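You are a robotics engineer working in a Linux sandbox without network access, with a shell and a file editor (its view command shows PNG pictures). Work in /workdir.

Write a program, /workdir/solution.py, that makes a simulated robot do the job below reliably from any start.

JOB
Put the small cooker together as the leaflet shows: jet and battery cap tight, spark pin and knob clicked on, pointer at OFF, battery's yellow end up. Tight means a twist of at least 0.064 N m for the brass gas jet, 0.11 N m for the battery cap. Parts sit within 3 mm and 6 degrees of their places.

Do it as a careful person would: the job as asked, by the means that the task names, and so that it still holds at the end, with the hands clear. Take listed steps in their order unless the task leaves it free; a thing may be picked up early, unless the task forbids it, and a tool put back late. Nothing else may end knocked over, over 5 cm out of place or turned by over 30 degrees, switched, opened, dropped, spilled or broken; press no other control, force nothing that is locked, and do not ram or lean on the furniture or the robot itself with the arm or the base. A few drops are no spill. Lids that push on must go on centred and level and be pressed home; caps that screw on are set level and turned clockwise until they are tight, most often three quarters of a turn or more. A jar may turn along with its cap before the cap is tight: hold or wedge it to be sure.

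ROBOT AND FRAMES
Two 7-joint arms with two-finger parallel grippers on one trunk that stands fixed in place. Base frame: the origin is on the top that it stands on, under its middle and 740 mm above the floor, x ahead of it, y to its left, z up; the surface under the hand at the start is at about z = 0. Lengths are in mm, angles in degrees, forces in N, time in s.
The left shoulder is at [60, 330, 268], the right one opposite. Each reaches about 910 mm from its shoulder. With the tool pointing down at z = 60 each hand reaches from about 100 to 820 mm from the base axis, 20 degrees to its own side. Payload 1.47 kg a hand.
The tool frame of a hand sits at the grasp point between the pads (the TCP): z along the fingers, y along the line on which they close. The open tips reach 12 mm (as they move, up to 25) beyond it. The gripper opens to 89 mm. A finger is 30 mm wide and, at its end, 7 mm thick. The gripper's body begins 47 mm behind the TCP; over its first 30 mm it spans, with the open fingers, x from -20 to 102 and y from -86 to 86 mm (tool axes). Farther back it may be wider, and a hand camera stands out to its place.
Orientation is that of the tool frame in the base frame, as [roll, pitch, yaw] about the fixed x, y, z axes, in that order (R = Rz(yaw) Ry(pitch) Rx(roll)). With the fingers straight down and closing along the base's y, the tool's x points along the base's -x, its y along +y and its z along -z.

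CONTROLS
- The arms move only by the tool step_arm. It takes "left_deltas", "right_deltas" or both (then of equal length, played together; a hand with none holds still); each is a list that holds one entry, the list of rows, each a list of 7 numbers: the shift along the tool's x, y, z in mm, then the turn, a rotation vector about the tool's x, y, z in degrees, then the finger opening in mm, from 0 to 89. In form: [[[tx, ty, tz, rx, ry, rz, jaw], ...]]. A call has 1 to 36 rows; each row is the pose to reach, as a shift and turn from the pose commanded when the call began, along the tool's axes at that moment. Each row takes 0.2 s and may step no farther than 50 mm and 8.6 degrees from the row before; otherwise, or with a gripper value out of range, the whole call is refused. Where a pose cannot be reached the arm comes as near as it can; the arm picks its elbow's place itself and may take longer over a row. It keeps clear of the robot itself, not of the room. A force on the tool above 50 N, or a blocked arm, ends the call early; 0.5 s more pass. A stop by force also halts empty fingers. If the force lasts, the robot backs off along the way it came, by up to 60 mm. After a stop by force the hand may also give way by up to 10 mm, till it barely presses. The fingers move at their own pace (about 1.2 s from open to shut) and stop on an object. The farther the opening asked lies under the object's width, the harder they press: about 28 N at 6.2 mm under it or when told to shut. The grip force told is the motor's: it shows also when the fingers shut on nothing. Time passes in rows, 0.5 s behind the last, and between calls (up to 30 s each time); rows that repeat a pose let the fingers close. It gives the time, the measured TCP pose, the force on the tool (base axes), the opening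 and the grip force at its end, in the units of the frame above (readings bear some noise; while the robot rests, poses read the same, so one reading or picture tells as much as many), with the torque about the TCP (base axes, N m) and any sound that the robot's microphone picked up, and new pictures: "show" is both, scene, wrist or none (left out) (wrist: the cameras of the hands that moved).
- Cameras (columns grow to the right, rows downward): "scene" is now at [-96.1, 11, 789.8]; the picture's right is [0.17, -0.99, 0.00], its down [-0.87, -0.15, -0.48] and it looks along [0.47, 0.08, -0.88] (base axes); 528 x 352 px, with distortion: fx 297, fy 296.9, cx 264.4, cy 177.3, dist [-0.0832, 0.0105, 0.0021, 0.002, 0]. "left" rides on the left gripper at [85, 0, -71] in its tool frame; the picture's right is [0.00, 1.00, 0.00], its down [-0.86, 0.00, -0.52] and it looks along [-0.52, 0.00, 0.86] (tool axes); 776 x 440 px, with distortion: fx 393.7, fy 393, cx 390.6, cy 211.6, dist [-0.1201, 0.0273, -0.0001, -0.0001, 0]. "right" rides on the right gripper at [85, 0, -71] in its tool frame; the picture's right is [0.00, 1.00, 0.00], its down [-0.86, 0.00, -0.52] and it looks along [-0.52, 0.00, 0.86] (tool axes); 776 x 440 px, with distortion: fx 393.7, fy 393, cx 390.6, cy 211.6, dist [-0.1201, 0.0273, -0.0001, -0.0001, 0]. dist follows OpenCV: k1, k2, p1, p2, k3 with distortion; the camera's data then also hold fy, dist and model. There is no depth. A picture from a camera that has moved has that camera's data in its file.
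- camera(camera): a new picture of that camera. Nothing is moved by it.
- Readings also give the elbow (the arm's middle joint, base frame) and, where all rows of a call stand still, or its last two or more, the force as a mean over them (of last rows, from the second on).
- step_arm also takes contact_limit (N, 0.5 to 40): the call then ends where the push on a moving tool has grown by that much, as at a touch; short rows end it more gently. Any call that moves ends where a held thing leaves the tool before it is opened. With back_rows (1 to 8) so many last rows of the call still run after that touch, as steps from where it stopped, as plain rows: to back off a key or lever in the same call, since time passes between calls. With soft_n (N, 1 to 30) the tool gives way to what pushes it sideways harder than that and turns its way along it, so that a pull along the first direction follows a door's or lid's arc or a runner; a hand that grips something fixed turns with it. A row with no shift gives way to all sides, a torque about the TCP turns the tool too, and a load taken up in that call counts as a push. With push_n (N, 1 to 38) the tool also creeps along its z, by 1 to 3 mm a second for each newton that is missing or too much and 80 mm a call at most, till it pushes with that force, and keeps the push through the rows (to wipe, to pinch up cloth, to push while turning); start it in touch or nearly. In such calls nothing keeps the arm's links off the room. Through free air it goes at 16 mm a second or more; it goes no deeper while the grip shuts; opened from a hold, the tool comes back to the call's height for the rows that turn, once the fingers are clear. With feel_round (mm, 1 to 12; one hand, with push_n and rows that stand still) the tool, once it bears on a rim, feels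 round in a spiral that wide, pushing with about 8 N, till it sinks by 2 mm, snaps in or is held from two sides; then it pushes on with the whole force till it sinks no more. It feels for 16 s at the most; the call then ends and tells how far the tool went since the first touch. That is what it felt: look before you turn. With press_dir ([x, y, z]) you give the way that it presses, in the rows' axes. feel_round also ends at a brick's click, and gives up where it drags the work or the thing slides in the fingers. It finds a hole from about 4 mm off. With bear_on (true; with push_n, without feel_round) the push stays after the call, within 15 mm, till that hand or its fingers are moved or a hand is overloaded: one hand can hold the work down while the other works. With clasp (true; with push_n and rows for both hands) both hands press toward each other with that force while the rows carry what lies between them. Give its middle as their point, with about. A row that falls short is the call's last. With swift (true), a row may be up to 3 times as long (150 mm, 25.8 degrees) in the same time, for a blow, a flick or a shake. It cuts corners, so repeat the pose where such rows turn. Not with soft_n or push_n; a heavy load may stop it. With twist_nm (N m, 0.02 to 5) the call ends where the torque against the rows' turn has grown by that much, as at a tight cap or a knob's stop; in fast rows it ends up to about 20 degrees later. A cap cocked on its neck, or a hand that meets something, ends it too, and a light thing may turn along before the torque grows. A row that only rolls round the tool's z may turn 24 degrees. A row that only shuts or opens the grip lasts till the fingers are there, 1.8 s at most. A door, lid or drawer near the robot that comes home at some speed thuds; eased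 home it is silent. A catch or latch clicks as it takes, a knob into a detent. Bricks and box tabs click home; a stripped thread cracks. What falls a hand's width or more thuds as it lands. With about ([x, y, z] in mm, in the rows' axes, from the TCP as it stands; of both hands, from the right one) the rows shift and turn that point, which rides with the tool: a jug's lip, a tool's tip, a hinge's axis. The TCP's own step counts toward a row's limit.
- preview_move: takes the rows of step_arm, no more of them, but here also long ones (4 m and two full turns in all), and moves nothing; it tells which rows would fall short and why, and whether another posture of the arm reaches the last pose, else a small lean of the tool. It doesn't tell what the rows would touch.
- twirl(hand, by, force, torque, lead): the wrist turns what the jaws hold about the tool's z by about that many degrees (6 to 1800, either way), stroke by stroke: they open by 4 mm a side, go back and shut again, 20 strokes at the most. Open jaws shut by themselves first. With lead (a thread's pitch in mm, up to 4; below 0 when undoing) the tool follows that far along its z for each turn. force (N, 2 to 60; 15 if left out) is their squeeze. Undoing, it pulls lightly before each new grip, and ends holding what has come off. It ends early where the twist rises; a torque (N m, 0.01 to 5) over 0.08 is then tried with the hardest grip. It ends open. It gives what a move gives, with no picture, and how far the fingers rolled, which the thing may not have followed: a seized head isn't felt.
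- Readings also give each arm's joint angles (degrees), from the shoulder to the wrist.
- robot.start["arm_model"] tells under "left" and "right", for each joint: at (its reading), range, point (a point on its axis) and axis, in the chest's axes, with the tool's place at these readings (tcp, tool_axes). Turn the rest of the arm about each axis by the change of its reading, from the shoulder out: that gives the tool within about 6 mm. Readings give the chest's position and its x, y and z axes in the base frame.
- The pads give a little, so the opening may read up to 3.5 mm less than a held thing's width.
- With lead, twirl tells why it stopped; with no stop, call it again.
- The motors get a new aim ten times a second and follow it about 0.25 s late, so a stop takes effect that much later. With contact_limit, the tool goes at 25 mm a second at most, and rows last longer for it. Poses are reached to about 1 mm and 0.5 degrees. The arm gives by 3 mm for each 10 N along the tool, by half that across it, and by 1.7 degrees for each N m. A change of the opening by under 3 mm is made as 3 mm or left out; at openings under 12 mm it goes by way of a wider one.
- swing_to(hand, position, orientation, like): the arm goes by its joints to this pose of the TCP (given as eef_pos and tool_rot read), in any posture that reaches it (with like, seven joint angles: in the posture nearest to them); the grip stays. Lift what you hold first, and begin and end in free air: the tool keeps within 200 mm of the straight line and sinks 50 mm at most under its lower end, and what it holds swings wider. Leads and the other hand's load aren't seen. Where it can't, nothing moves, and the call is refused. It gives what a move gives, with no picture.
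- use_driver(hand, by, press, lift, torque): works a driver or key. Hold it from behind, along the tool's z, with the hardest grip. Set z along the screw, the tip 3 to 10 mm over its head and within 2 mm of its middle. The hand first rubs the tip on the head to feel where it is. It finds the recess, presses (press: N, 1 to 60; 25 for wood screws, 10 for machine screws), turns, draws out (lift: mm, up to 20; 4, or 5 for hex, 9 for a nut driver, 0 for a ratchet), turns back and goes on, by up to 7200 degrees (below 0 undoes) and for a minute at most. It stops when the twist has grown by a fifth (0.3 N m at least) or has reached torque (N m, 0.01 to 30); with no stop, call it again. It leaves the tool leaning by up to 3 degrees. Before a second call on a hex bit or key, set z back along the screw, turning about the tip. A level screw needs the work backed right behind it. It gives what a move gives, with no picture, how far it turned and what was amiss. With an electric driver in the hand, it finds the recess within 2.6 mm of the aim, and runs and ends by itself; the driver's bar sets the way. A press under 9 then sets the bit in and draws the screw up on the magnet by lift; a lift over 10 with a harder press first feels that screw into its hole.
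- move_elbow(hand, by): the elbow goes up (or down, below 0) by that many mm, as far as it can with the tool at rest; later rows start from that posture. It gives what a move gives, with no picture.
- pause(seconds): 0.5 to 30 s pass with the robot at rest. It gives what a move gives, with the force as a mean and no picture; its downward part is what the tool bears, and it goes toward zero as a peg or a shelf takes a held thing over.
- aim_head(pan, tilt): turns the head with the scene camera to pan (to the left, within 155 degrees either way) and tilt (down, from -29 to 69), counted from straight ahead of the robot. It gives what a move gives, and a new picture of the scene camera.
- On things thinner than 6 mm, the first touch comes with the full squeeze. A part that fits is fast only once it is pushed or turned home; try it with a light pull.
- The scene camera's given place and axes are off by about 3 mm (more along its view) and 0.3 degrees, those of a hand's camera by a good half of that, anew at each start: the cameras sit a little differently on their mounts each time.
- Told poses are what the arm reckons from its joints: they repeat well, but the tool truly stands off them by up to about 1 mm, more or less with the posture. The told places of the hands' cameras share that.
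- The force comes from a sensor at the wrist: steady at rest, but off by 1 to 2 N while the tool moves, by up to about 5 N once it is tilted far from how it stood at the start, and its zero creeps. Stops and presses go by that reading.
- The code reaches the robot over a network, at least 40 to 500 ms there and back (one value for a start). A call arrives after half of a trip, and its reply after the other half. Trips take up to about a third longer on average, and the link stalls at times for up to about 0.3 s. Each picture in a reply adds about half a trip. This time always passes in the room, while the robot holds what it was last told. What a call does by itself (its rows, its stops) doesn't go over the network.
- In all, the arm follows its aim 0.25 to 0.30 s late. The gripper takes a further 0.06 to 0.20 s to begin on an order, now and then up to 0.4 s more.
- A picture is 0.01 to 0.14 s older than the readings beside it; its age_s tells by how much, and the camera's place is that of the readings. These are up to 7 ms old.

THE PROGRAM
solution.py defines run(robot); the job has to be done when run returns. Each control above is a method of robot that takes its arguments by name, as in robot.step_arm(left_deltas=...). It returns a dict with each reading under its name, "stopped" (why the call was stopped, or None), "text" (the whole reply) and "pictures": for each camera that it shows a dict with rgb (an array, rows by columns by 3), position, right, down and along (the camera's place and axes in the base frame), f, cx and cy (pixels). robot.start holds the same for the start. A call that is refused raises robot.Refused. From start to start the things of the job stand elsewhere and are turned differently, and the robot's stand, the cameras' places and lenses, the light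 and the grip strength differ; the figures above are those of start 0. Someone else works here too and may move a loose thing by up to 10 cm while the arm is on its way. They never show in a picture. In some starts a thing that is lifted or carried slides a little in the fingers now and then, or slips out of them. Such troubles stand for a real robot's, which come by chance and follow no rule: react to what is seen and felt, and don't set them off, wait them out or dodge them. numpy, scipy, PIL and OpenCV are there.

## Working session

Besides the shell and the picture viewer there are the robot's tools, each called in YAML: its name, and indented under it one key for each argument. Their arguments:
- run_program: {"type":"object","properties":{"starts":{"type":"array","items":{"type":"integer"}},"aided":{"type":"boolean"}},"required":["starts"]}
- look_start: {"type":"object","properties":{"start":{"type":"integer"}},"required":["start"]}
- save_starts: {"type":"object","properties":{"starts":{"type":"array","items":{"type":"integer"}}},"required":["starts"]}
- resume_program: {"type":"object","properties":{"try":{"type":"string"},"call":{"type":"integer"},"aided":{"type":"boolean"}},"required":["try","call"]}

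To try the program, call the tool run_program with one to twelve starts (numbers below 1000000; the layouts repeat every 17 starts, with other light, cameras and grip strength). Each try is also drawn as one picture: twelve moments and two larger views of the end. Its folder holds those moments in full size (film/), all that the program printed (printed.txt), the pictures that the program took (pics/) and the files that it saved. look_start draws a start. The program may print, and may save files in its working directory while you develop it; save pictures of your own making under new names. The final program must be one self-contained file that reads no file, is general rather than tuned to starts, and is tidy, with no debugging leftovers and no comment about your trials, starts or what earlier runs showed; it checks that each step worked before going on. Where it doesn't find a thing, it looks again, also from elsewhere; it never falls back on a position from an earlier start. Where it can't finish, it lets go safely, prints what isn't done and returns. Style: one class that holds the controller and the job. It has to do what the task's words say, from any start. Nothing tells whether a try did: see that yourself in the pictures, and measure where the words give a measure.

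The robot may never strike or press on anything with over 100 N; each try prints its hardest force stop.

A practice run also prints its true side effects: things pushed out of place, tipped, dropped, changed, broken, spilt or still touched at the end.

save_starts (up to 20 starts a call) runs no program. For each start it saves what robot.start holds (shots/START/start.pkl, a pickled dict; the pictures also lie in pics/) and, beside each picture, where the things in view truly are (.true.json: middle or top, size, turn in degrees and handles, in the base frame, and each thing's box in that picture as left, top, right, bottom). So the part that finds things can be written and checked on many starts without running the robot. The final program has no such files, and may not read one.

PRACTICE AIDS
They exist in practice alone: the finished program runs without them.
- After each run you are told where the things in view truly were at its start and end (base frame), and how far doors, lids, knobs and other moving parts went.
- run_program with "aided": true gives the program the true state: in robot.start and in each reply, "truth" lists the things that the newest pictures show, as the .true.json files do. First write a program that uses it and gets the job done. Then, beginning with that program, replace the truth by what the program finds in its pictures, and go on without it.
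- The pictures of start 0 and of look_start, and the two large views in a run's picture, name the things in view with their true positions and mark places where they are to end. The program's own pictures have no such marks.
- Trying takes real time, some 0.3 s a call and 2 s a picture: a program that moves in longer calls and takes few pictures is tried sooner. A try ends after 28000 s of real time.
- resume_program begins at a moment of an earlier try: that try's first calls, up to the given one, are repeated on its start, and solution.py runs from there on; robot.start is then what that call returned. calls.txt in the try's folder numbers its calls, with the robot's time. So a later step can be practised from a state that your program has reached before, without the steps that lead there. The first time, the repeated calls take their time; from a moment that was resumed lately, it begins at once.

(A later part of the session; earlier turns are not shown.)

View /tmp/a.png

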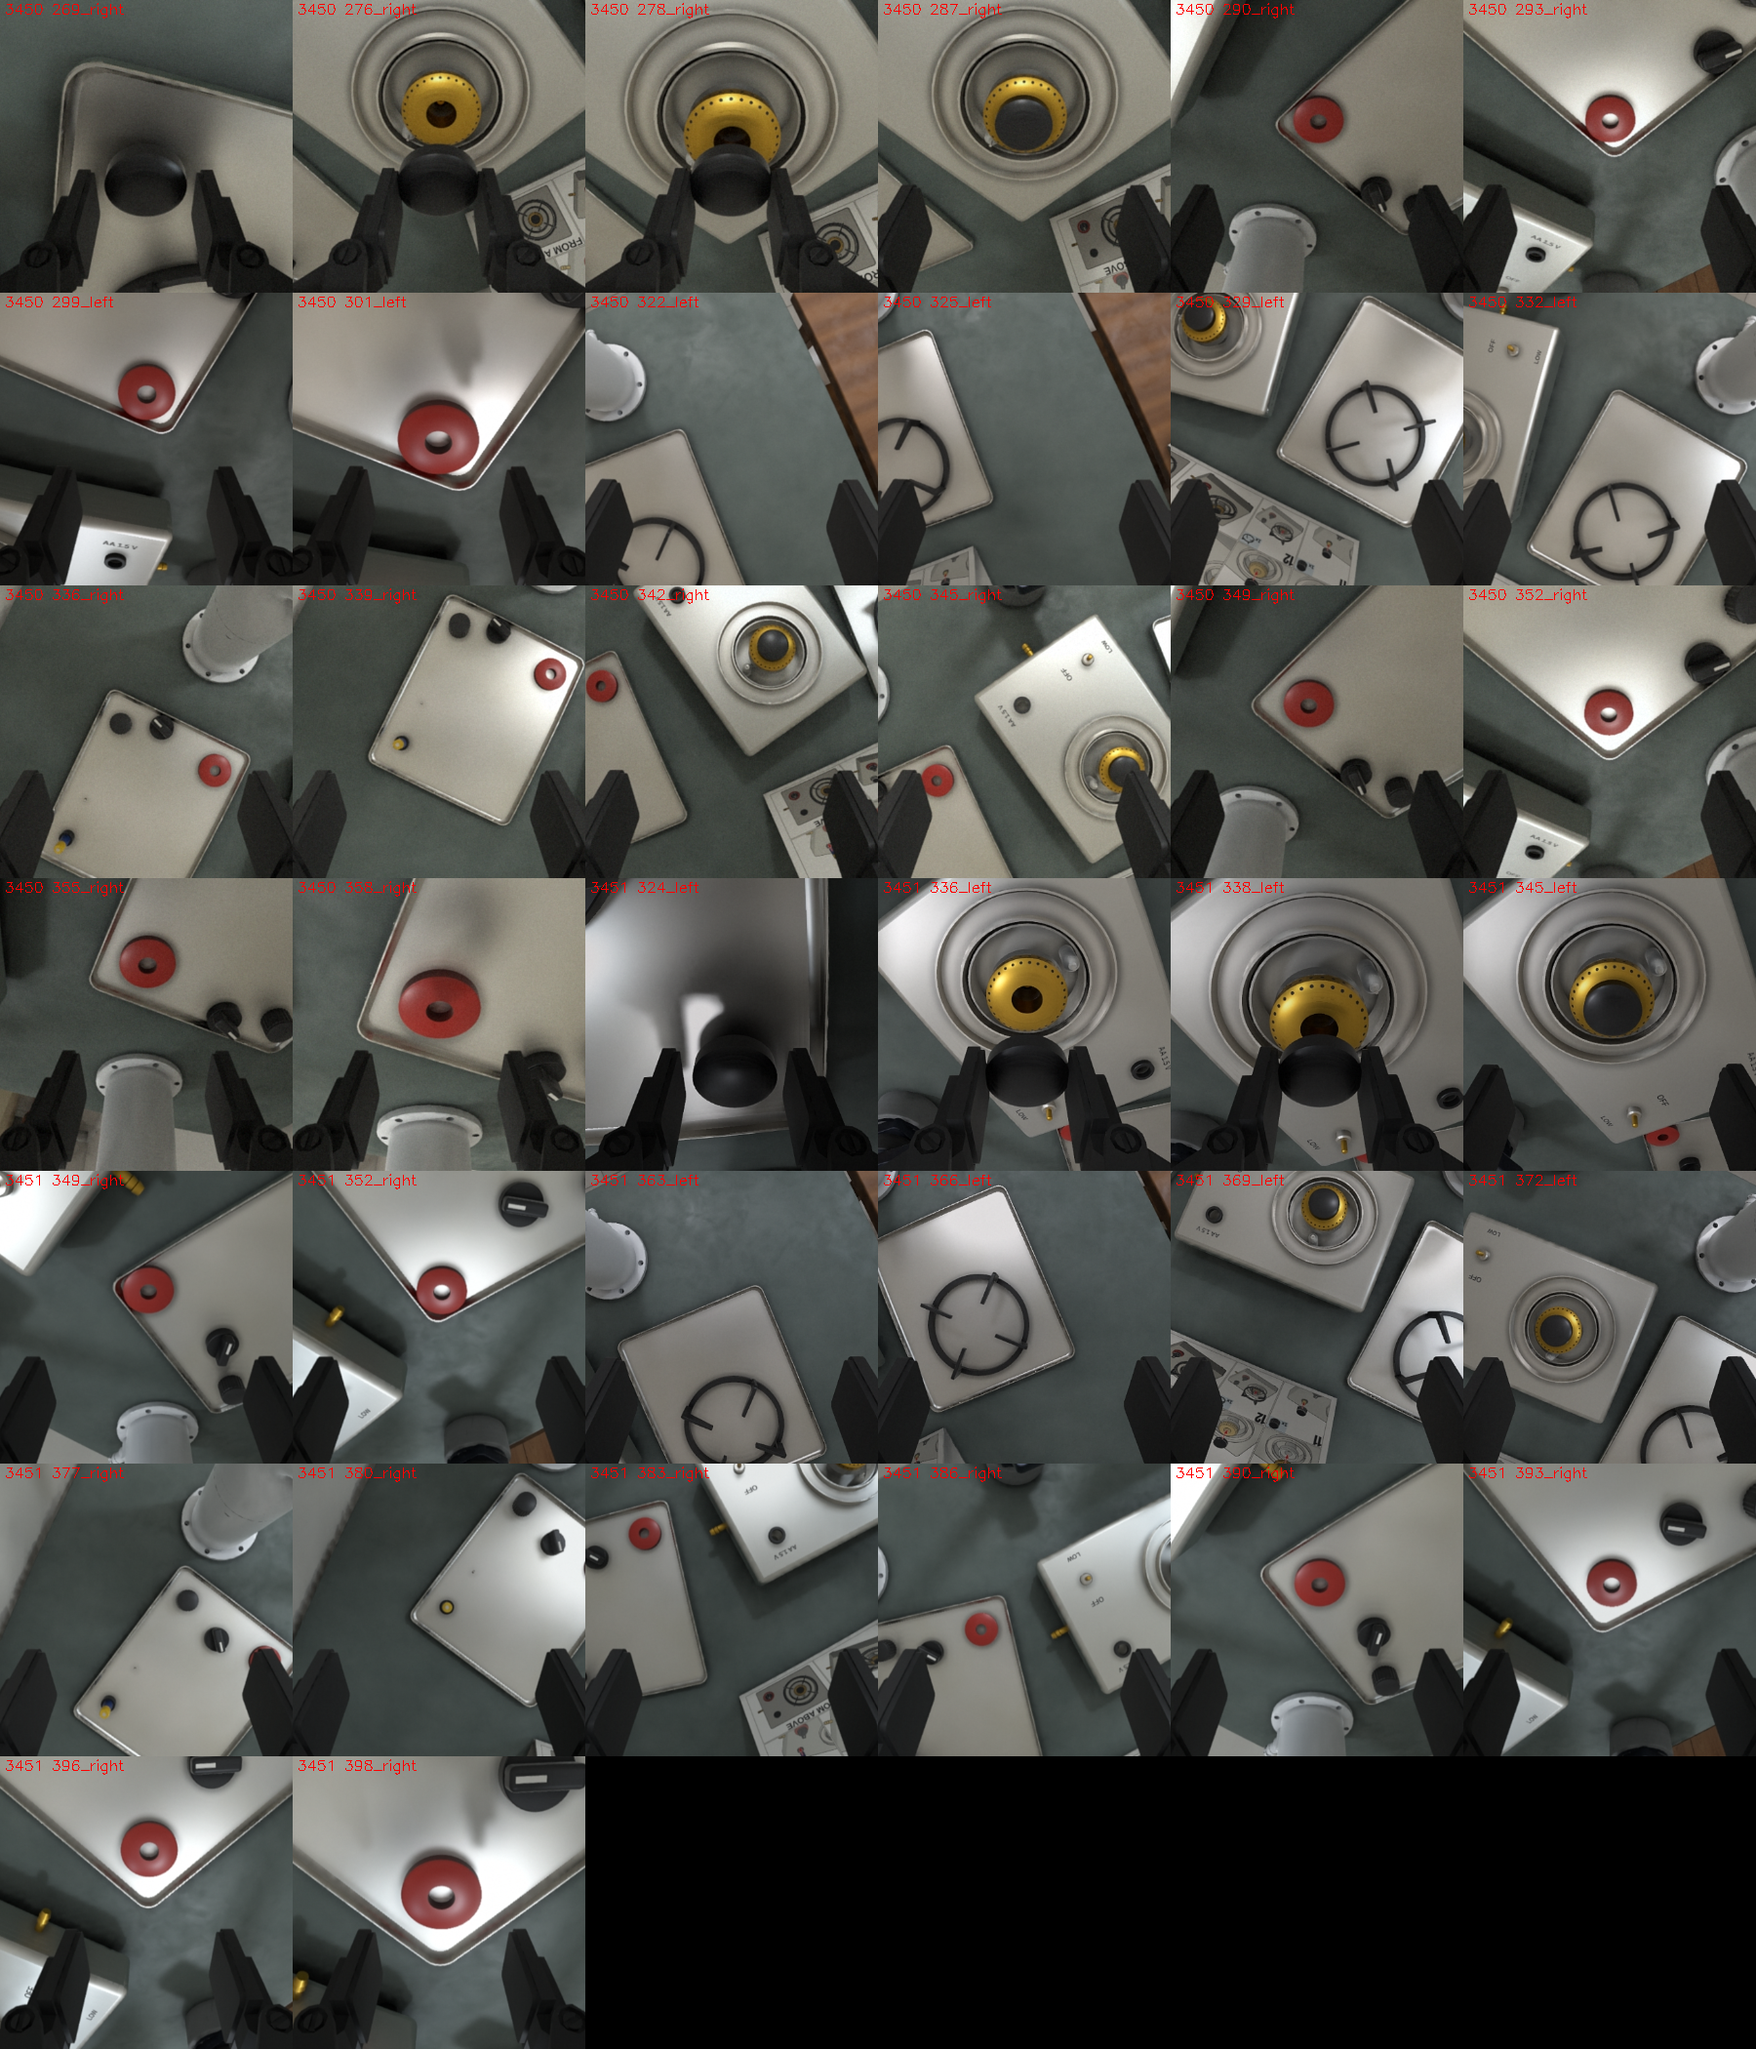

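run_program:
  starts: [3459,3460,3461,3463,3464,3465,3466,3467,3468,3469,3472,3474]

```text
start 3459: the program ran to its end; ended at 953 s after 417 calls; force stops 0; side effects: none; picture: runs/069_start3459/film.png
truly, at the start (base frame, mm): small cooker body middle [215.0, 16.0, 45.0], turned -86.0 degrees; drip ring middle [332.0, -280.0, 10.0], turned -89.0 degrees; brass flame ring middle [180.0, 342.0, 14.0], turned 150.0 degrees; burner crown middle [200.0, 265.0, 13.0], turned -90.0 degrees; round pot stand middle [344.0, 348.0, 29.0], turned -90.0 degrees; knob collar middle [192.0, -240.0, 9.0], turned -89.0 degrees; ignition battery middle [379.0, -395.0, 29.0], turned -89.0 degrees; brass gas jet middle [239.0, -396.0, 14.0], turned 91.0 degrees; spark pin middle [309.0, -396.0, 26.0], turned 91.0 degrees; flame knob middle [223.0, -306.0, 18.0], turned 100.0 degrees; battery cap middle [174.0, -397.0, 17.0], turned 91.0 degrees; leaflet middle [570.0, -36.0, 133.0], turned -88.0 degrees; fittings tray middle [278.0, -311.0, 9.0], turned -89.0 degrees; burner tray middle [299.0, 348.0, 7.0], turned -90.0 degrees
truly, at the end (base frame, mm): small cooker body middle [215.0, 16.0, 45.0], turned -87.0 degrees; burner cup middle [212.0, 74.0, 71.0], turned 31.0 degrees; drip ring middle [212.0, 73.0, 76.0], turned -88.0 degrees; brass flame ring middle [213.0, 74.0, 94.0], turned -75.0 degrees; burner crown middle [213.0, 74.0, 105.0], turned 75.0 degrees; round pot stand middle [213.0, 74.0, 95.0], turned -87.0 degrees; knob collar middle [167.0, -69.0, 75.0], turned -133.0 degrees; spark pin middle [249.0, 76.0, 72.0], turned -91.0 degrees; flame knob middle [168.0, -69.0, 93.0], turned -87.0 degrees; battery cap middle [275.0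, -63.0, 83.0], turned -175.0 degrees; burner tray middle [299.0, 348.0, 7.0], turned -90.0 degrees; fittings tray middle [278.0, -311.0, 9.0], turned -89.0 degrees

start 3460: the program ran to its end; ended at 789 s after 401 calls; force stops 0; side effects: none; picture: runs/069_start3460/film.png
truly, at the start (base frame, mm): small cooker body middle [307.0, 177.0, 45.0], turned -7.0 degrees; burner cup middle [62.0, 579.0, 21.0], turned -17.0 degrees; drip ring middle [387.0, -126.0, 10.0], turned -104.0 degrees; brass flame ring middle [106.0, 497.0, 10.0], turned -90.0 degrees; round pot stand middle [398.0, 490.0, 29.0], turned -90.0 degrees; knob collar middle [244.0, -54.0, 9.0], turned -149.0 degrees; ignition battery middle [402.0, -249.0, 29.0], turned -104.0 degrees; spark pin middle [335.0, -232.0, 26.0], turned 76.0 degrees; flame knob middle [251.0, -136.0, 18.0], turned -54.0 degrees; battery cap middle [204.0, -199.0, 17.0], turned 76.0 degrees; burner tray middle [353.0, 490.0, 7.0], turned -90.0 degrees; fittings tray middle [326.0, -142.0, 9.0], turned -104.0 degrees; leaflet middle [619.0, 225.0, 133.0], turned -90.0 degrees
truly, at the end (base frame, mm): small cooker body middle [307.0, 177.0, 45.0], turned -7.0 degrees; burner cup middle [250.0, 183.0, 71.0], turned -32.0 degrees; drip ring middle [251.0, 184.0, 76.0], turned -164.0 degrees; brass flame ring middle [250.0, 183.0, 94.0], turned 45.0 degrees; burner crown middle [251.0, 183.0, 105.0], turned -135.0 degrees; round pot stand middle [251.0, 183.0, 95.0], turned -97.0 degrees; knob collar middle [383.0, 115.0, 75.0], turned -104.0 degrees; spark pin middle [255.0, 221.0, 72.0], turned 70.0 degrees; flame knob middle [382.0, 115.0, 93.0], turned -7.0 degrees; battery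 cap middle [396.0, 221.0, 83.0], turned -170.0 degrees; burner tray middle [353.0, 490.0, 7.0], turned -90.0 degrees; leaflet middle [619.0, 225.0, 133.0], turned -90.0 degrees; fittings tray middle [326.0, -142.0, 9.0], turned -104.0 degrees

start 3461: the program ran to its end; ended at 908 s after 425 calls; force stops 0; side effects: none; picture: runs/069_start3461/film.png
truly, at the start (base frame, mm): small cooker body middle [307.0, -127.0, 45.0], turned 22.0 degrees; burner cup middle [253.0, 268.0, 25.0], turned -90.0 degrees; drip ring middle [371.0, -394.0, 10.0], turned 74.0 degrees; brass flame ring middle [88.0, 200.0, 10.0], turned 180.0 degrees; burner crown middle [253.0, 108.0, 13.0], turned -90.0 degrees; round pot stand middle [398.0, 190.0, 29.0], turned -90.0 degrees; knob collar middle [231.0, -370.0, 9.0], turned 102.0 degrees; ignition battery middle [447.0, -531.0, 29.0], turned -92.0 degrees; brass gas jet middle [308.0, -527.0, 14.0], turned 88.0 degrees; spark pin middle [378.0, -529.0, 26.0], turned 88.0 degrees; flame knob middle [224.0, -450.0, 18.0], turned 49.0 degrees; battery cap middle [243.0, -525.0, 17.0], turned 88.0 degrees; leaflet middle [618.0, -115.0, 133.0], turned -90.0 degrees; burner tray middle [353.0, 190.0, 7.0], turned -90.0 degrees
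truly, at the end (base frame, mm): small cooker body middle [308.0, -127.0, 45.0], turned 22.0 degrees; burner cup middle [255.0, -148.0, 71.0], turned -110.0 degrees; drip ring middle [255.0, -148.0, 76.0], turned 75.0 degrees; brass flame ring middle [255.0, -149.0, 94.0], turned 60.0 degrees; burner crown middle [255.0, -149.0, 105.0], turned -76.0 degrees; round pot stand middle [255.0, -148.0, 95.0], turned -158.0 degrees; knob collar middle [404.0, -145.0, 75.0], turned -168.0 degrees; spark pin middle [240.0, -114.0, 72.0], turned 89.0 degrees; flame knob middle [404.0, -144.0, 93.0], turned 22.0 degrees; battery cap middle [363.0, -45.0, 83.0], turned 169.0 degrees; fittings tray middle [350.0, -443.0, 9.0], turned -92.0 degrees; burner tray middle [353.0, 190.0, 7.0], turned -90.0 degrees

start 3463: the program ran to its end; ended at 839 s after 416 calls; force stops 0; side effects: none; picture: runs/069_start3463/film.png
truly, at the start (base frame, mm): small cooker body middle [248.0, 85.0, 45.0], turned -171.0 degrees; drip ring middle [358.0, -210.0, 10.0], turned -90.0 degrees; brass flame ring middle [197.0, 398.0, 14.0], turned -90.0 degrees; burner crown middle [197.0, 324.0, 13.0], turned -90.0 degrees; round pot stand middle [342.0, 405.0, 29.0], turned -90.0 degrees; knob collar middle [182.0, -160.0, 9.0], turned 24.0 degrees; ignition battery middle [403.0, -325.0, 29.0], turned -90.0 degrees; brass gas jet middle [263.0, -325.0, 14.0], turned 90.0 degrees; spark pin middle [333.0, -325.0, 26.0], turned 90.0 degrees; flame knob middle [218.0, -250.0, 18.0], turned -40.0 degrees; battery cap middle [198.0, -325.0, 17.0], turned 90.0 degrees; leaflet middle [571.0, 72.0, 133.0], turned -92.0 degrees; fittings tray middle [303.0, -240.0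, 9.0], turned -90.0 degrees; burner tray middle [297.0, 405.0, 7.0], turned -90.0 degrees
truly, at the end (base frame, mm): small cooker body middle [248.0, 85.0, 45.0], turned -171.0 degrees; burner cup middle [306.0, 94.0, 71.0], turned 65.0 degrees; drip ring middle [305.0, 94.0, 76.0], turned -59.0 degrees; brass flame ring middle [307.0, 95.0, 94.0], turned -171.0 degrees; burner crown middle [307.0, 95.0, 105.0], turned 103.0 degrees; round pot stand middle [306.0, 94.0, 95.0], turned -171.0 degrees; knob collar middle [160.0, 124.0, 75.0], turned 8.0 degrees; spark pin middle [311.0, 57.0, 72.0], turned -147.0 degrees; flame knob middle [159.0, 124.0, 93.0], turned -171.0 degrees; battery cap middle [175.0, 18.0, 83.0], turned 60.0 degrees; burner tray middle [297.0, 405.0, 7.0], turned -90.0 degrees; fittings tray middle [303.0, -240.0, 9.0], turned -90.0 degrees; leaflet middle [571.0, 72.0, 133.0], turned -92.0 degrees

start 3464: the program ran to its end; ended at 891 s after 445 calls; force stops 0; side effects: none; picture: runs/069_start3464/film.png
truly, at the start (base frame, mm): small cooker body middle [237.0, -111.0, 45.0], turned 174.0 degrees; burner cup middle [202.0, 342.0, 21.0], turned -89.0 degrees; drip ring middle [403.0, -415.0, 10.0], turned -118.0 degrees; brass flame ring middle [49.0, 194.0, 10.0], turned 169.0 degrees; burner crown middle [253.0, 108.0, 13.0], turned -90.0 degrees; round pot stand middle [398.0, 190.0, 29.0], turned -90.0 degrees; knob collar middle [262.0, -364.0, 9.0], turned 20.0 degrees; ignition battery middle [441.0, -541.0, 29.0], turned -91.0 degrees; brass gas jet middle [301.0, -538.0, 14.0], turned 89.0 degrees; spark pin middle [371.0, -540.0, 26.0], turned 89.0 degrees; flame knob middle [258.0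, -462.0, 18.0], turned -41.0 degrees; battery cap middle [236.0, -536.0, 17.0], turned 89.0 degrees; leaflet middle [629.0, -113.0, 133.0], turned -89.0 degrees; burner tray middle [353.0, 190.0, 7.0], turned -90.0 degrees; fittings tray middle [344.0, -454.0, 9.0], turned -91.0 degrees
truly, at the end (base frame, mm): small cooker body middle [237.0, -111.0, 45.0], turned 174.0 degrees; burner cup middle [294.0, -118.0, 71.0], turned -44.0 degrees; drip ring middle [294.0, -117.0, 76.0], turned -88.0 degrees; brass flame ring middle [294.0, -118.0, 94.0], turned 49.0 degrees; burner crown middle [294.0, -118.0, 105.0], turned -135.0 degrees; round pot stand middle [294.0, -118.0, 95.0], turned -96.0 degrees; knob collar middle [161.0, -51.0, 75.0], turned -24.0 degrees; spark pin middle [290.0, -155.0, 72.0], turned -180.0 degrees; flame knob middle [160.0, -51.0, 93.0], turned 174.0 degrees; battery cap middle [149.0, -157.0, 83.0], turned 123.0 degrees; fittings tray middle [344.0, -454.0, 9.0], turned -91.0 degrees; burner tray middle [353.0, 190.0, 7.0], turned -90.0 degrees

start 3465: the program ran to its end; ended at 895 s after 420 calls; force stops 0; side effects: none; picture: runs/069_start3465/film.png
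truly, at the start (base frame, mm): small cooker body middle [357.0, 166.0, 45.0], turned 97.0 degrees; burner cup middle [85.0, 641.0, 21.0], turned 64.0 degrees; drip ring middle [408.0, -126.0, 10.0], turned -90.0 degrees; brass flame ring middle [62.0, 506.0, 10.0], turned -178.0 degrees; burner crown middle [253.0, 408.0, 13.0], turned -90.0 degrees; round pot stand middle [398.0, 490.0, 29.0], turned -90.0 degrees; knob collar middle [289.0, -90.0, 9.0], turned 48.0 degrees; ignition battery middle [454.0, -241.0, 29.0], turned -90.0 degrees; spark pin middle [384.0, -242.0, 26.0], turned 90.0 degrees; flame knob middle [231.0, -178.0, 18.0], turned 108.0 degrees; battery cap middle [249.0, -242.0, 17.0], turned 90.0 degrees; burner tray middle [353.0, 490.0, 7.0], turned -90.0 degrees; leaflet middle [626.0, 173.0, 133.0], turned -89.0 degrees; fittings tray middle [353.0, -157.0, 9.0], turned -90.0 degrees
truly, at the end (base frame, mm): small cooker body middle [357.0, 167.0, 45.0], turned 97.0 degrees; burner cup middle [364.0, 110.0, 71.0], turned -165.0 degrees; drip ring middle [365.0, 110.0, 76.0], turned -60.0 degrees; brass flame ring middle [365.0, 110.0, 94.0], turned -108.0 degrees; burner crown middle [365.0, 110.0, 105.0], turned -90.0 degrees; round pot stand middle [364.0, 109.0, 95.0], turned -83.0 degrees; knob collar middle [399.0, 255.0, 75.0], turned 82.0 degrees; spark pin middle [327.0, 105.0, 72.0], turned 133.0 degrees; flame knob middle [399.0, 255.0, 93.0], turned 97.0 degrees; battery cap middle [293.0, 242.0, 83.0], turned 105.0 degrees; burner tray middle [353.0, 490.0, 7.0], turned -90.0 degrees; fittings tray middle [353.0, -157.0, 9.0], turned -90.0 degrees; leaflet middle [626.0, 173.0, 133.0], turned -89.0 degrees

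start 3466: the program ran to its end; ended at 753 s after 366 calls; force stops 0; side effects: none; picture: runs/069_start3466/film.png
truly, at the start (base frame, mm): small cooker body middle [277.0, 29.0, 45.0], turned -179.0 degrees; burner cup middle [142.0, 420.0, 21.0], turned -5.0 degrees; drip ring middle [419.0, -249.0, 10.0], turned -93.0 degrees; brass flame ring middle [261.0, 464.0, 14.0], turned 67.0 degrees; burner crown middle [253.0, 308.0, 13.0], turned -90.0 degrees; round pot stand middle [398.0, 390.0, 29.0], turned -90.0 degrees; knob collar middle [281.0, -200.0, 9.0], turned -93.0 degrees; ignition battery middle [458.0, -366.0, 29.0], turned -93.0 degrees; brass gas jet middle [318.0, -359.0, 14.0], turned 87.0 degrees; spark pin middle [388.0, -362.0, 26.0], turned 87.0 degrees; flame knob middle [249.0, -263.0, 18.0], turned 173.0 degrees; battery cap middle [253.0, -356.0, 17.0], turned 87.0 degrees; fittings tray middle [362.0, -276.0, 9.0], turned -93.0 degrees; leaflet middle [624.0, 100.0, 133.0], turned -92.0 degrees; burner tray middle [353.0, 390.0, 7.0], turned -90.0 degrees
truly, at the end (base frame, mm): small cooker body middle [277.0, 29.0, 45.0], turned -179.0 degrees; burner cup middle [334.0, 29.0, 71.0], turned 10.0 degrees; drip ring middle [334.0, 30.0, 76.0], turned -33.0 degrees; brass flame ring middle [334.0, 30.0, 94.0], turned -83.0 degrees; burner crown middle [334.0, 30.0, 105.0], turned -90.0 degrees; round pot stand middle [334.0, 30.0, 95.0], turned -89.0 degrees; knob collar middle [193.0, 78.0, 75.0], turned -77.0 degrees; spark pin middle [335.0, -7.0, 72.0], turned 161.0 degrees; flame knob middle [193.0, 79.0, 93.0], turned -178.0 degrees; battery cap middle [196.0, -28.0, 83.0], turned 135.0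 degrees; burner tray middle [353.0, 390.0, 7.0], turned -90.0 degrees; fittings tray middle [362.0, -276.0, 9.0], turned -93.0 degrees; leaflet middle [624.0, 100.0, 133.0], turned -92.0 degrees

start 3467: the program ran to its end; ended at 909 s after 435 calls; force stops 0; side effects: none; picture: runs/069_start3467/film.png
truly, at the start (base frame, mm): small cooker body middle [274.0, -15.0, 45.0], turned -170.0 degrees; burner cup middle [221.0, 435.0, 21.0], turned 137.0 degrees; drip ring middle [406.0, -308.0, 10.0], turned -91.0 degrees; brass flame ring middle [219.0, 319.0, 14.0], turned -73.0 degrees; burner crown middle [214.0, 203.0, 13.0], turned -94.0 degrees; round pot stand middle [364.0, 275.0, 29.0], turned -94.0 degrees; knob collar middle [241.0, -243.0, 9.0], turned -73.0 degrees; ignition battery middle [449.0, -424.0, 29.0], turned -91.0 degrees; brass gas jet middle [309.0, -422.0, 14.0], turned 89.0 degrees; spark pin middle [379.0, -423.0, 26.0], turned 89.0 degrees; flame knob middle [223.0, -361.0, 18.0], turned 159.0 degrees; battery cap middle [244.0, -421.0, 17.0], turned 89.0 degrees; leaflet middle [620.0, 114.0, 133.0], turned -92.0 degrees; fittings tray middle [351.0, -337.0, 9.0], turned -91.0 degrees; burner tray middle [319.0, 278.0, 7.0], turned -94.0 degrees
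truly, at the end (base frame, mm): small cooker body middle [274.0, -15.0, 45.0], turned -170.0 degrees; burner cup middle [331.0, -4.0, 71.0], turned 17.0 degrees; drip ring middle [331.0, -4.0, 76.0], turned -31.0 degrees; brass flame ring middle [331.0, -5.0, 94.0], turned -117.0 degrees; burner crown middle [331.0, -5.0, 105.0], turned -94.0 degrees; round pot stand middle [330.0, -5.0, 95.0], turned -80.0 degrees; knob collar middle [184.0, 23.0, 75.0], turned 137.0 degrees; spark pin middle [337.0, -41.0, 72.0], turned -150.0 degrees; flame knob middle [184.0, 22.0, 93.0], turned -170.0 degrees; battery cap middle [203.0, -83.0, 83.0], turned 168.0 degrees; fittings tray middle [351.0, -337.0, 9.0], turned -91.0 degrees; burner tray middle [319.0, 278.0, 7.0], turned -94.0 degrees; leaflet middle [620.0, 114.0, 133.0], turned -92.0 degrees

start 3468: the program ran to its end; ended at 941 s after 440 calls; force stops 0; side effects: none; picture: runs/069_start3468/film.png
truly, at the start (base frame, mm): small cooker body middle [281.0, 83.0, 45.0], turned -87.0 degrees; burner cup middle [224.0, 508.0, 25.0], turned -26.0 degrees; drip ring middle [380.0, -249.0, 10.0], turned -102.0 degrees; brass flame ring middle [222.0, 401.0, 14.0], turned 79.0 degrees; burner crown middle [238.0, 327.0, 13.0], turned -92.0 degrees; round pot stand middle [386.0, 403.0, 29.0], turned -92.0 degrees; knob collar middle [223.0, -148.0, 9.0], turned -176.0 degrees; ignition battery middle [400.0, -371.0, 29.0], turned -102.0 degrees; brass gas jet middle [263.0, -341.0, 14.0], turned 78.0 degrees; spark pin middle [332.0, -356.0, 26.0], turned 78.0 degrees; flame knob middle [235.0, -258.0, 18.0], turned -52.0 degrees; fittings tray middle [320.0, -267.0, 9.0], turned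 -102.0 degrees; leaflet middle [621.0, 71.0, 133.0], turned -87.0 degrees; burner tray middle [341.0, 405.0, 7.0], turned -92.0 degrees
truly, at the end (base frame, mm): small cooker body middle [281.0, 82.0, 45.0], turned -87.0 degrees; burner cup middle [278.0, 139.0, 71.0], turned -117.0 degrees; drip ring middle [279.0, 140.0, 76.0], turned -13.0 degrees; brass flame ring middle [278.0, 139.0, 94.0], turned 123.0 degrees; burner crown middle [278.0, 139.0, 105.0], turned -17.0 degrees; round pot stand middle [278.0, 140.0, 95.0], turned -87.0 degrees; knob collar middle [233.0, -2.0, 75.0], turned -176.0 degrees; spark pin middle [316.0, 142.0, 72.0], turned -157.0 degrees; flame knob middle [233.0, -3.0, 93.0], turned -87.0 degrees; battery cap middle [340.0, 3.0, 83.0], turned -173.0 degrees; burner tray middle [341.0, 405.0, 7.0], turned -92.0 degrees; fittings tray middle [320.0, -267.0, 9.0], turned -102.0 degrees

start 3469: the program ran to its end; ended at 816 s after 404 calls; force stops 0; side effects: none; picture: runs/069_start3469/film.png
truly, at the start (base frame, mm): small cooker body middle [282.0, 131.0, 45.0], turned -84.0 degrees; burner cup middle [161.0, 584.0, 21.0], turned -49.0 degrees; drip ring middle [334.0, -160.0, 10.0], turned -87.0 degrees; brass flame ring middle [181.0, 435.0, 14.0], turned 69.0 degrees; burner crown middle [203.0, 358.0, 13.0], turned -90.0 degrees; round pot stand middle [348.0, 440.0, 29.0], turned -90.0 degrees; knob collar middle [195.0, -115.0, 9.0], turned -81.0 degrees; ignition battery middle [385.0, -272.0, 29.0], turned -87.0 degrees; brass gas jet middle [245.0, -279.0, 14.0], turned 93.0 degrees; spark pin middle [315.0, -276.0, 26.0], turned 93.0 degrees; flame knob middle [196.0, -206.0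, 18.0], turned -37.0 degrees; battery cap middle [180.0, -282.0, 17.0], turned 93.0 degrees; leaflet middle [576.0, 82.0, 133.0], turned -89.0 degrees; burner tray middle [303.0, 440.0, 7.0], turned -90.0 degrees; fittings tray middle [281.0, -192.0, 9.0], turned -87.0 degrees
truly, at the end (base frame, mm): small cooker body middle [282.0, 131.0, 45.0], turned -85.0 degrees; burner cup middle [276.0, 188.0, 71.0], turned -50.0 degrees; drip ring middle [276.0, 189.0, 76.0], turned -118.0 degrees; brass flame ring middle [277.0, 189.0, 94.0], turned 118.0 degrees; burner crown middle [277.0, 189.0, 105.0], turned -145.0 degrees; round pot stand middle [276.0, 188.0, 95.0], turned -84.0 degrees; knob collar middle [239.0, 44.0, 75.0], turned -81.0 degrees; spark pin middle [313.0, 192.0, 72.0], turned -153.0 degrees; flame knob middle [238.0, 44.0, 93.0], turned -84.0 degrees; battery cap middle [344.0, 54.0, 83.0], turned 64.0 degrees; burner tray middle [303.0, 440.0, 7.0], turned -90.0 degrees; fittings tray middle [280.0, -192.0, 9.0], turned -87.0 degrees; leaflet middle [576.0, 82.0, 133.0], turned -89.0 degrees

start 3472: the program ran to its end; ended at 810 s after 364 calls; force stops 0; side effects: none; picture: runs/069_start3472/film.png
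truly, at the start (base frame, mm): small cooker body middle [320.0, 66.0, 45.0], turned -93.0 degrees; drip ring middle [408.0, -210.0, 10.0], turned -90.0 degrees; brass flame ring middle [255.0, 412.0, 14.0], turned 26.0 degrees; burner crown middle [253.0, 308.0, 13.0], turned -90.0 degrees; round pot stand middle [398.0, 390.0, 29.0], turned -90.0 degrees; knob collar middle [289.0, -166.0, 9.0], turned -113.0 degrees; ignition battery middle [453.0, -325.0, 29.0], turned -90.0 degrees; brass gas jet middle [313.0, -325.0, 14.0], turned 90.0 degrees; spark pin middle [383.0, -325.0, 26.0], turned 90.0 degrees; flame knob middle [268.0, -250.0, 18.0], turned -40.0 degrees; battery cap middle [248.0, -325.0, 17.0], turned 90.0 degrees; leaflet middle [621.0, 118.0, 133.0], turned -91.0 degrees; fittings tray middle [353.0, -240.0, 9.0], turned -90.0 degrees; burner tray middle [353.0, 390.0, 7.0], turned -90.0 degrees
truly, at the end (base frame, mm): small cooker body middle [320.0, 66.0, 45.0], turned -93.0 degrees; burner cup middle [322.0, 123.0, 71.0], turned -160.0 degrees; drip ring middle [323.0, 123.0, 76.0], turned -15.0 degrees; brass flame ring middle [322.0, 123.0, 94.0], turned -34.0 degrees; burner crown middle [322.0, 123.0, 105.0], turned -105.0 degrees; round pot stand middle [322.0, 123.0, 95.0], turned 177.0 degrees; knob collar middle [264.0, -14.0, 75.0], turned -113.0 degrees; spark pin middle [360.0, 122.0, 72.0], turned -163.0 degrees; flame knob middle [264.0, -14.0, 93.0], turned -93.0 degrees; battery cap middle [371.0, -19.0, 83.0], turned -176.0 degrees; burner tray middle [353.0, 390.0, 7.0], turned -90.0 degrees; fittings tray middle [353.0, -240.0, 9.0], turned -90.0 degrees; leaflet middle [621.0, 118.0, 133.0], turned -91.0 degrees

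start 3474: the program ran to its end; ended at 762 s after 399 calls; force stops 0; side effects: none; picture: runs/069_start3474/film.png
truly, at the start (base frame, mm): small cooker body middle [262.0, 134.0, 45.0], turned -170.0 degrees; burner cup middle [62.0, 485.0, 21.0], turned -150.0 degrees; drip ring middle [408.0, -110.0, 10.0], turned -90.0 degrees; brass flame ring middle [253.0, 482.0, 14.0], turned -90.0 degrees; burner crown middle [253.0, 408.0, 13.0], turned -90.0 degrees; round pot stand middle [398.0, 490.0, 29.0], turned -90.0 degrees; ignition battery middle [453.0, -225.0, 29.0], turned -90.0 degrees; brass gas jet middle [313.0, -225.0, 14.0], turned 90.0 degrees; spark pin middle [383.0, -225.0, 26.0], turned 90.0 degrees; flame knob middle [283.0, -152.0, 18.0], turned 39.0 degrees; battery cap middle [248.0, -225.0, 17.0], turned 90.0 degrees; burner tray middle [353.0, 490.0, 7.0], turned -90.0 degrees; leaflet middle [618.0, 185.0, 133.0], turned -90.0 degrees; fittings tray middle [353.0, -140.0, 9.0], turned -90.0 degrees
truly, at the end (base frame, mm): small cooker body middle [262.0, 134.0, 45.0], turned -170.0 degrees; burner cup middle [318.0, 144.0, 71.0], turned -4.0 degrees; drip ring middle [318.0, 144.0, 76.0], turned -106.0 degrees; brass flame ring middle [318.0, 144.0, 94.0], turned -169.0 degrees; burner crown middle [319.0, 144.0, 105.0], turned -100.0 degrees; round pot stand middle [319.0, 144.0, 95.0], turned -170.0 degrees; knob collar middle [171.0, 170.0, 75.0], turned 58.0 degrees; spark pin middle [325.0, 107.0, 72.0], turned 120.0 degrees; flame knob middle [171.0, 170.0, 93.0], turned -170.0 degrees; battery cap middle [191.0, 65.0, 83.0], turned 152.0 degrees; burner tray middle [353.0, 490.0, 7.0],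 turned -90.0 degrees; fittings tray middle [353.0, -140.0, 9.0], turned -90.0 degrees; leaflet middle [618.0, 185.0, 133.0], turned -90.0 degrees
```

```bash
cd /workdir/dev; cmp ../solution.py final_068.py && echo same; cat t75.py; python3 t75.py 069 2>&1 | cut -c1-400 | head -100
```

```text
same
from replay import *
import sys
for d in sorted(glob.glob('/workdir/runs/%s_start*'%sys.argv[1])):
    run=os.path.basename(d); P=[(b,told_camera(json.load(open(f)))@inv(NOM)) for b,f in pictures(run)]
    low=[(b,T) for b,T in P if T[2,3]<66]
    print(run[-4:],len(P),'pics; low looks',len(low),' '.join('%s(%.0f,%.0f)'%(b[:3],*T[:2,3]) for b,T in low), repr(open(d+'/printed.txt').read()[:80]))
3459 96 pics; low looks 9 128(237,-397) 167(319,-396) 200(72,468) 228(382,-327) 257(179,342) 284(201,266) 317(194,-242) 355(223,-307) 414(176,-399) ''
3460 98 pics; low looks 9 137(323,-209) 175(334,-243) 210(63,579) 233(393,-59) 260(107,497) 290(258,412) 316(243,-52) 339(251,-134) 394(205,-191) ''
3461 106 pics; low looks 9 162(307,-528) 199(382,-540) 246(250,269) 271(434,-420) 295(88,199) 322(252,108) 346(229,-370) 369(229,-456) 422(241,-526) ''
3463 94 pics; low looks 9 117(262,-326) 159(342,-332) 192(115,456) 217(333,-273) 242(198,398) 275(205,325) 322(190,-160) 350(219,-250) 409(200,-325) ''
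3464 105 pics; low looks 10 144(301,-537) 156(356,-500) 193(382,-540) 257(202,342) 282(395,-482) 309(48,187) 341(254,109) 364(261,-360) 389(258,-461) 441(241,-531) ''
3465 99 pics; low looks 11 110(315,-242) 153(394,-248) 185(85,643) 200(73,739) 229(321,-219) 254(400,-192) 281(62,507) 312(259,413) 335(290,-90) 358(232,-178) 417(249,-242) ''
3466 90 pics; low looks 10 103(318,-358) 140(398,-358) 172(142,421) 197(369,-202) 221(260,464) 247(250,308) 273(281,-199) 300(248,-256) 330(457,-365) 354(250,-355) ''
3467 104 pics; low looks 10 104(311,-422) 142(391,-427) 174(219,434) 199(401,-375) 225(219,320) 254(217,197) 342(250,-260) 368(227,-354) 404(449,-422) 427(244,-420) ''
3468 102 pics; low looks 10 108(263,-342) 145(338,-346) 188(225,509) 215(316,-236) 241(222,401) 272(239,328) 351(236,-170) 376(237,-258) 411(401,-372) 434(203,-327) ''
3469 96 pics; low looks 9 125(243,-279) 164(319,-266) 196(162,585) 221(328,-93) 247(181,435) 281(210,361) 310(195,-115) 338(197,-205) 394(182,-281) ''
3472 92 pics; low looks 9 115(315,-326) 151(388,-314) 184(85,459) 208(350,-242) 233(261,414) 256(251,309) 281(291,-166) 304(269,-250) 358(248,-326) ''
3474 98 pics; low looks 9 118(312,-227) 156(385,-216) 192(60,491) 225(381,-49) 251(253,482) 274(259,412) 297(245,-73) 321(284,-152) 377(249,-225) ''
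```

```bash
cd /workdir; ls; ls -d */ | head; find . -maxdepth 2 -name '069*' | head -20
```

```text
__pycache__
dev
pics
runs
shots
solution.py
start0
__pycache__/
dev/
pics/
runs/
shots/
start0/
./runs/069_start3468
./runs/069_start3474
./runs/069_start3466
./runs/069_start3469
./runs/069_start3460
./runs/069_start3461
./runs/069_start3459
./runs/069_start3472
./runs/069_start3467
./runs/069_start3464
./runs/069_start3465
./runs/069_start3463
```

```bash
cd /workdir/dev; cat t76.py; ls ../runs/069_start3464 ../runs/069_start3464/pics | head -40; sed -n 135,200p ../runs/069_start3464/calls.txt | cut -c1-200
```

```text
from replay import *
import sys
ims=[]
for a in sys.argv[1:]:
    run,lo,hi=a.split(':'); 
    for b,f in pictures(run):
        if int(lo)<=int(b[:3])<=int(hi):
            T=told_camera(json.load(open(f)))@inv(NOM); print(run[-4:],b,T[:3,3],'tilt %.0f yaw %.0f'%(180-tilt_of(T),bearing(-T[:,0])))
            im=cv2.resize(cv2.imread(f[:-5]+'.png')[:,168:608],(300,300)); cv2.putText(im,run[-4:]+' '+b,(4,14),0,0.5,(0,0,255),1); ims.append(im)
while len(ims)%6: ims.append(ims[0]*0)
cv2.imwrite('/tmp/a.png',np.vstack([np.hstack(ims[i:i+6]) for i in range(0,len(ims),6)]))
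../runs/069_start3464:
calls.txt
film
film.png
pics
printed.txt
solution.py

../runs/069_start3464/pics:
000_left.json
000_left.png
000_right.json
000_right.png
000_scene.json
000_scene.png
004_left.json
004_left.png
007_left.json
007_left.png
012_left.json
012_left.png
016_left.json
016_left.png
021_right.json
021_right.png
025_right.json
025_right.png
030_right.json
030_right.png
034_right.json
034_right.png
038_right.json
038_right.png
042_right.json
042_right.png
045_right.json
045_right.png
049_right.json
049_right.png
052_right.json
135 234.8 s step_arm
136 235.0 s camera
137 238.3 s step_arm
138 238.4 s camera
139 240.6 s step_arm
140 243.0 s step_arm
141 270.5 s twirl
142 299.0 s twirl
143 334.6 s twirl
144 335.9 s step_arm
145 337.8 s step_arm
146 339.1 s step_arm
147 340.4 s step_arm
148 341.7 s step_arm
149 342.9 s step_arm
150 344.2 s step_arm
151 345.5 s step_arm
152 346.8 s step_arm
153 348.3 s step_arm
154 350.4 s step_arm
155 350.5 s camera
156 354.2 s swing_to
157 355.9 s step_arm
158 356.0 s camera
159 357.8 s step_arm
160 357.9 s camera
161 361.2 s step_arm
162 361.3 s camera
163 363.6 s step_arm
164 365.1 s step_arm
165 367.1 s step_arm
166 369.4 s swing_to
167 370.5 s step_arm
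168 370.6 s camera
169 373.9 s step_arm
170 374.1 s camera
171 376.4 s step_arm
172 378.3 s step_arm
173 380.2 s step_arm
174 381.5 s step_arm
175 382.6 s step_arm
176 383.7 s step_arm
177 385.0 s step_arm
178 386.9 s step_arm
179 388.2 s step_arm
180 389.5 s step_arm
181 390.6 s step_arm
182 391.7 s step_arm
183 393.2 s step_arm
184 395.0 s step_arm
185 396.3 s step_arm
186 397.4 s step_arm
187 398.5 s step_arm
188 400.0 s step_arm
189 401.9 s step_arm
190 403.2 s step_arm
191 404.5 s step_arm
192 405.4 s step_arm
193 406.5 s step_arm
194 408.2 s step_arm
195 410.1 s step_arm
196 411.3 s step_arm
197 412.6 s step_arm
198 413.5 s step_arm
199 414.6 s step_arm
200 415.9 s step_arm
```

```bash
cd /workdir; grep -n "def \|^class " solution.py | sed -n 1,200p
```

```text
45:def turn(axis, degrees):
56:def upright(yaw):
61:def norm(v):
65:def unit(v):
69:def wrap(degrees, period=360):
73:def bearing(v):
77:def heading(degrees):
81:def angles_of(R):
88:def at_height(p, z):
92:def tip_reach(width):
99:def other_hand(hand):
103:def arm_model(start, hand):
120:def forward(arm, q):
131:def postures(arm, tool):
158:def flip_of(q):
163:def change(a, b):
170:def pose_of(p, R=None):
177:def spun(yaw):
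181:def raised(T, by):
185:def tilt_of(T):
189:def steep(T):
193:def carry(T, points):
197:def loft(hoops, paint, spacing=3.0, trust=1.0):
218:def rings(profile, at=(0, 0), corners=48, spread=(0, 0)):
225:def lathe(profile, paint=GREY, **placing):
229:def plate(outline, thickness, paint, yaw=0, hub=None):
238:def shape(*pieces, period=0):
250:def placed_piece(s, T):
257:def jaws(width):
266:def hand_gap(tool, shut, opened, points):
347:def merit(name, rate):
352:def step(base, at, seated, entered, rim, width, tips, rolls=(0,), offsets=((0, 0), (7, 0), (-7, 0)), backs=(7,),
394:def fallen(name, tilt):
403:def lying(name, tilt, high, low, leans=()):
410:    def holds(along, width, yaw, aside=0):
426:def upturned(name, tips):
453:def turns(place, period):
458:def drawn_back(tool, by):
463:def above(tool, hold):
470:def make_view(picture, hand, tool, mount, width):
495:def told_camera(picture):
500:def paints_of(rgb, inside, fingers):
512:def project(view, points):
518:def sample(image, pixels):
523:def lookup(image, pixels):
529:def hidden(eye, points, things):
548:def outline(view, s, T, others=(), most=500):
562:def doubled(across):
567:def nearest_edges(view, pixels, across, reach):
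580:def matches(view, s, T, others, reach):
589:def nudge(shift):
594:def fit(s, T, views, loose, others=(), reaches=(6, 4, 2.5, 1.5, 1.5), frame=np.eye(3), mount=(1e-3, 1e-3)):
602:    def placed():
628:def agreement(s, T, views, others=()):
637:def skin(view, s, T, others=(), most=150):
649:def rating(s, T, views, others=()):
663:def glance(view, image, points, shifts):
671:def scan(s, views, spots, placings, step):
700:def grid(low, high, step):
709:def peaks(scores, spots, count, apart):
720:def search(s, views, spots, step, others=(), count=3, leans=(LEVEL,)):
735:def propped(s, views, spots, step, others, count=3):
745:def level_or_leaning(s, T, views, others):
757:def refine(s, T, views, others, off, rise=1.0, tilt=0.01):
764:def in_fingers(s, held, view):
781:def wipe(views, s, T, left=0.0):
791:def table_end(views, ys):
804:class Cooker:
807:    def __init__(self, robot):
821:    def call(self, control, **arguments):
826:    def pose(self, hand):
830:    def joints(self, hand):
833:    def support(self, hand):
837:    def twist(self, hand):
841:    def move(self, hand, goal=None, jaw=None, step=30.0, spin=8.0, rest=0, **options):
858:    def lift(self, hand, by, **options):
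861:    def settle(self, hand, goal, **options):
870:    def ease(self, hand, zero):
878:    def push(self, hand, force, zero, rows=5):
885:    def clearance(self, hand, q):
891:        def room(points):
904:    def strain(self, hand, q):
922:    def bar(self, hand, q):
926:    def stance(self, hand, poses, coming=None):
944:    def stations(self, hand, rolls):
954:    def leg_cost(self, hand, a, b):
966:    def hop(self, hand, a, b, depth=0):
993:    def travel(self, hand, goal):
1012:    def go(self, hand, ways):
1024:    def visit(self, hand, poses):
1028:    def park(self, hand, clear_of=0):
1036:    def make_room(self, hand, ys):
1041:    def look(self, hand):
1045:    def look_from(self, hand, tools):
1053:    def look_down(self, viewpoints):
1063:    def look_at(self, spot):
1072:    def around(self, *names):
1076:    def spots(self, name, about):
1086:    def on_floor(self, name, spots):
1096:    def grounded(self, name):
1102:    def believable(self, name, rate, T, views):
1110:    def note(self, name, T):
1116:    def candidates(self, name, views, about):
1131:    def recognise(self, names, views, about=None):
1149:    def seek(self, name):
1164:    def follow(self, name, views):
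1179:    def right_way_up(self, name, views):
1200:    def calibrate(self, hand):
1225:    def survey(self):
1246:    def seat(self, name):
1249:    def lies(self, name):
1252:    def width(self, name, hold):
1256:    def crowding(self, name, tool, hold, margin):
1267:    def ways(self, hand, name, places, hold, margin=-0.5, coming=None):
1278:    def plan(self, name, holds, goals, margin):
1292:    def next_move(self, name, margin):
1306:    def free_place(self, name):
1314:    def nearest_tool(self, hand, places, hold):
1321:    def holds(self, hand):
1324:    def withdraw(self, hand, jaw=None):
1333:    def grip(self, hand, name, hold, margin):
1362:    def shove(self, name):
1390:    def in_hand(self, name, held, view):
1396:    def seen_seat(self, name, views):
1404:    def line_up(self, hand, name, held):
1425:    def enter(self, hand, name, held, tool, zero):
1442:    def click_on(self, hand, step, zero):
1457:    def screw_on(self, hand, step, held):
1481:    def bed_down(self, hand, name, held):
1488:    def lower(self, hand):
1493:    def set_down(self, hand, name, held, places):
1504:    def take_up(self, hand, name, held):
1512:    def leave(self, hand, name, held):
1519:    def hand_over(self, hand, name, held):
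1540:    def put_aside(self, hand, name, held, places):
1549:    def put_in(self, hand, name, held, taken):
1576:    def perched(self, name, views):
1585:    def at_home(self, name, views, slack):
1604:    def count_in(self, name, T):
1612:    def checks_out(self, name, views, slack):
1619:    def assemble(self, name):
1662:    def work(self):
1680:def run(robot):
```

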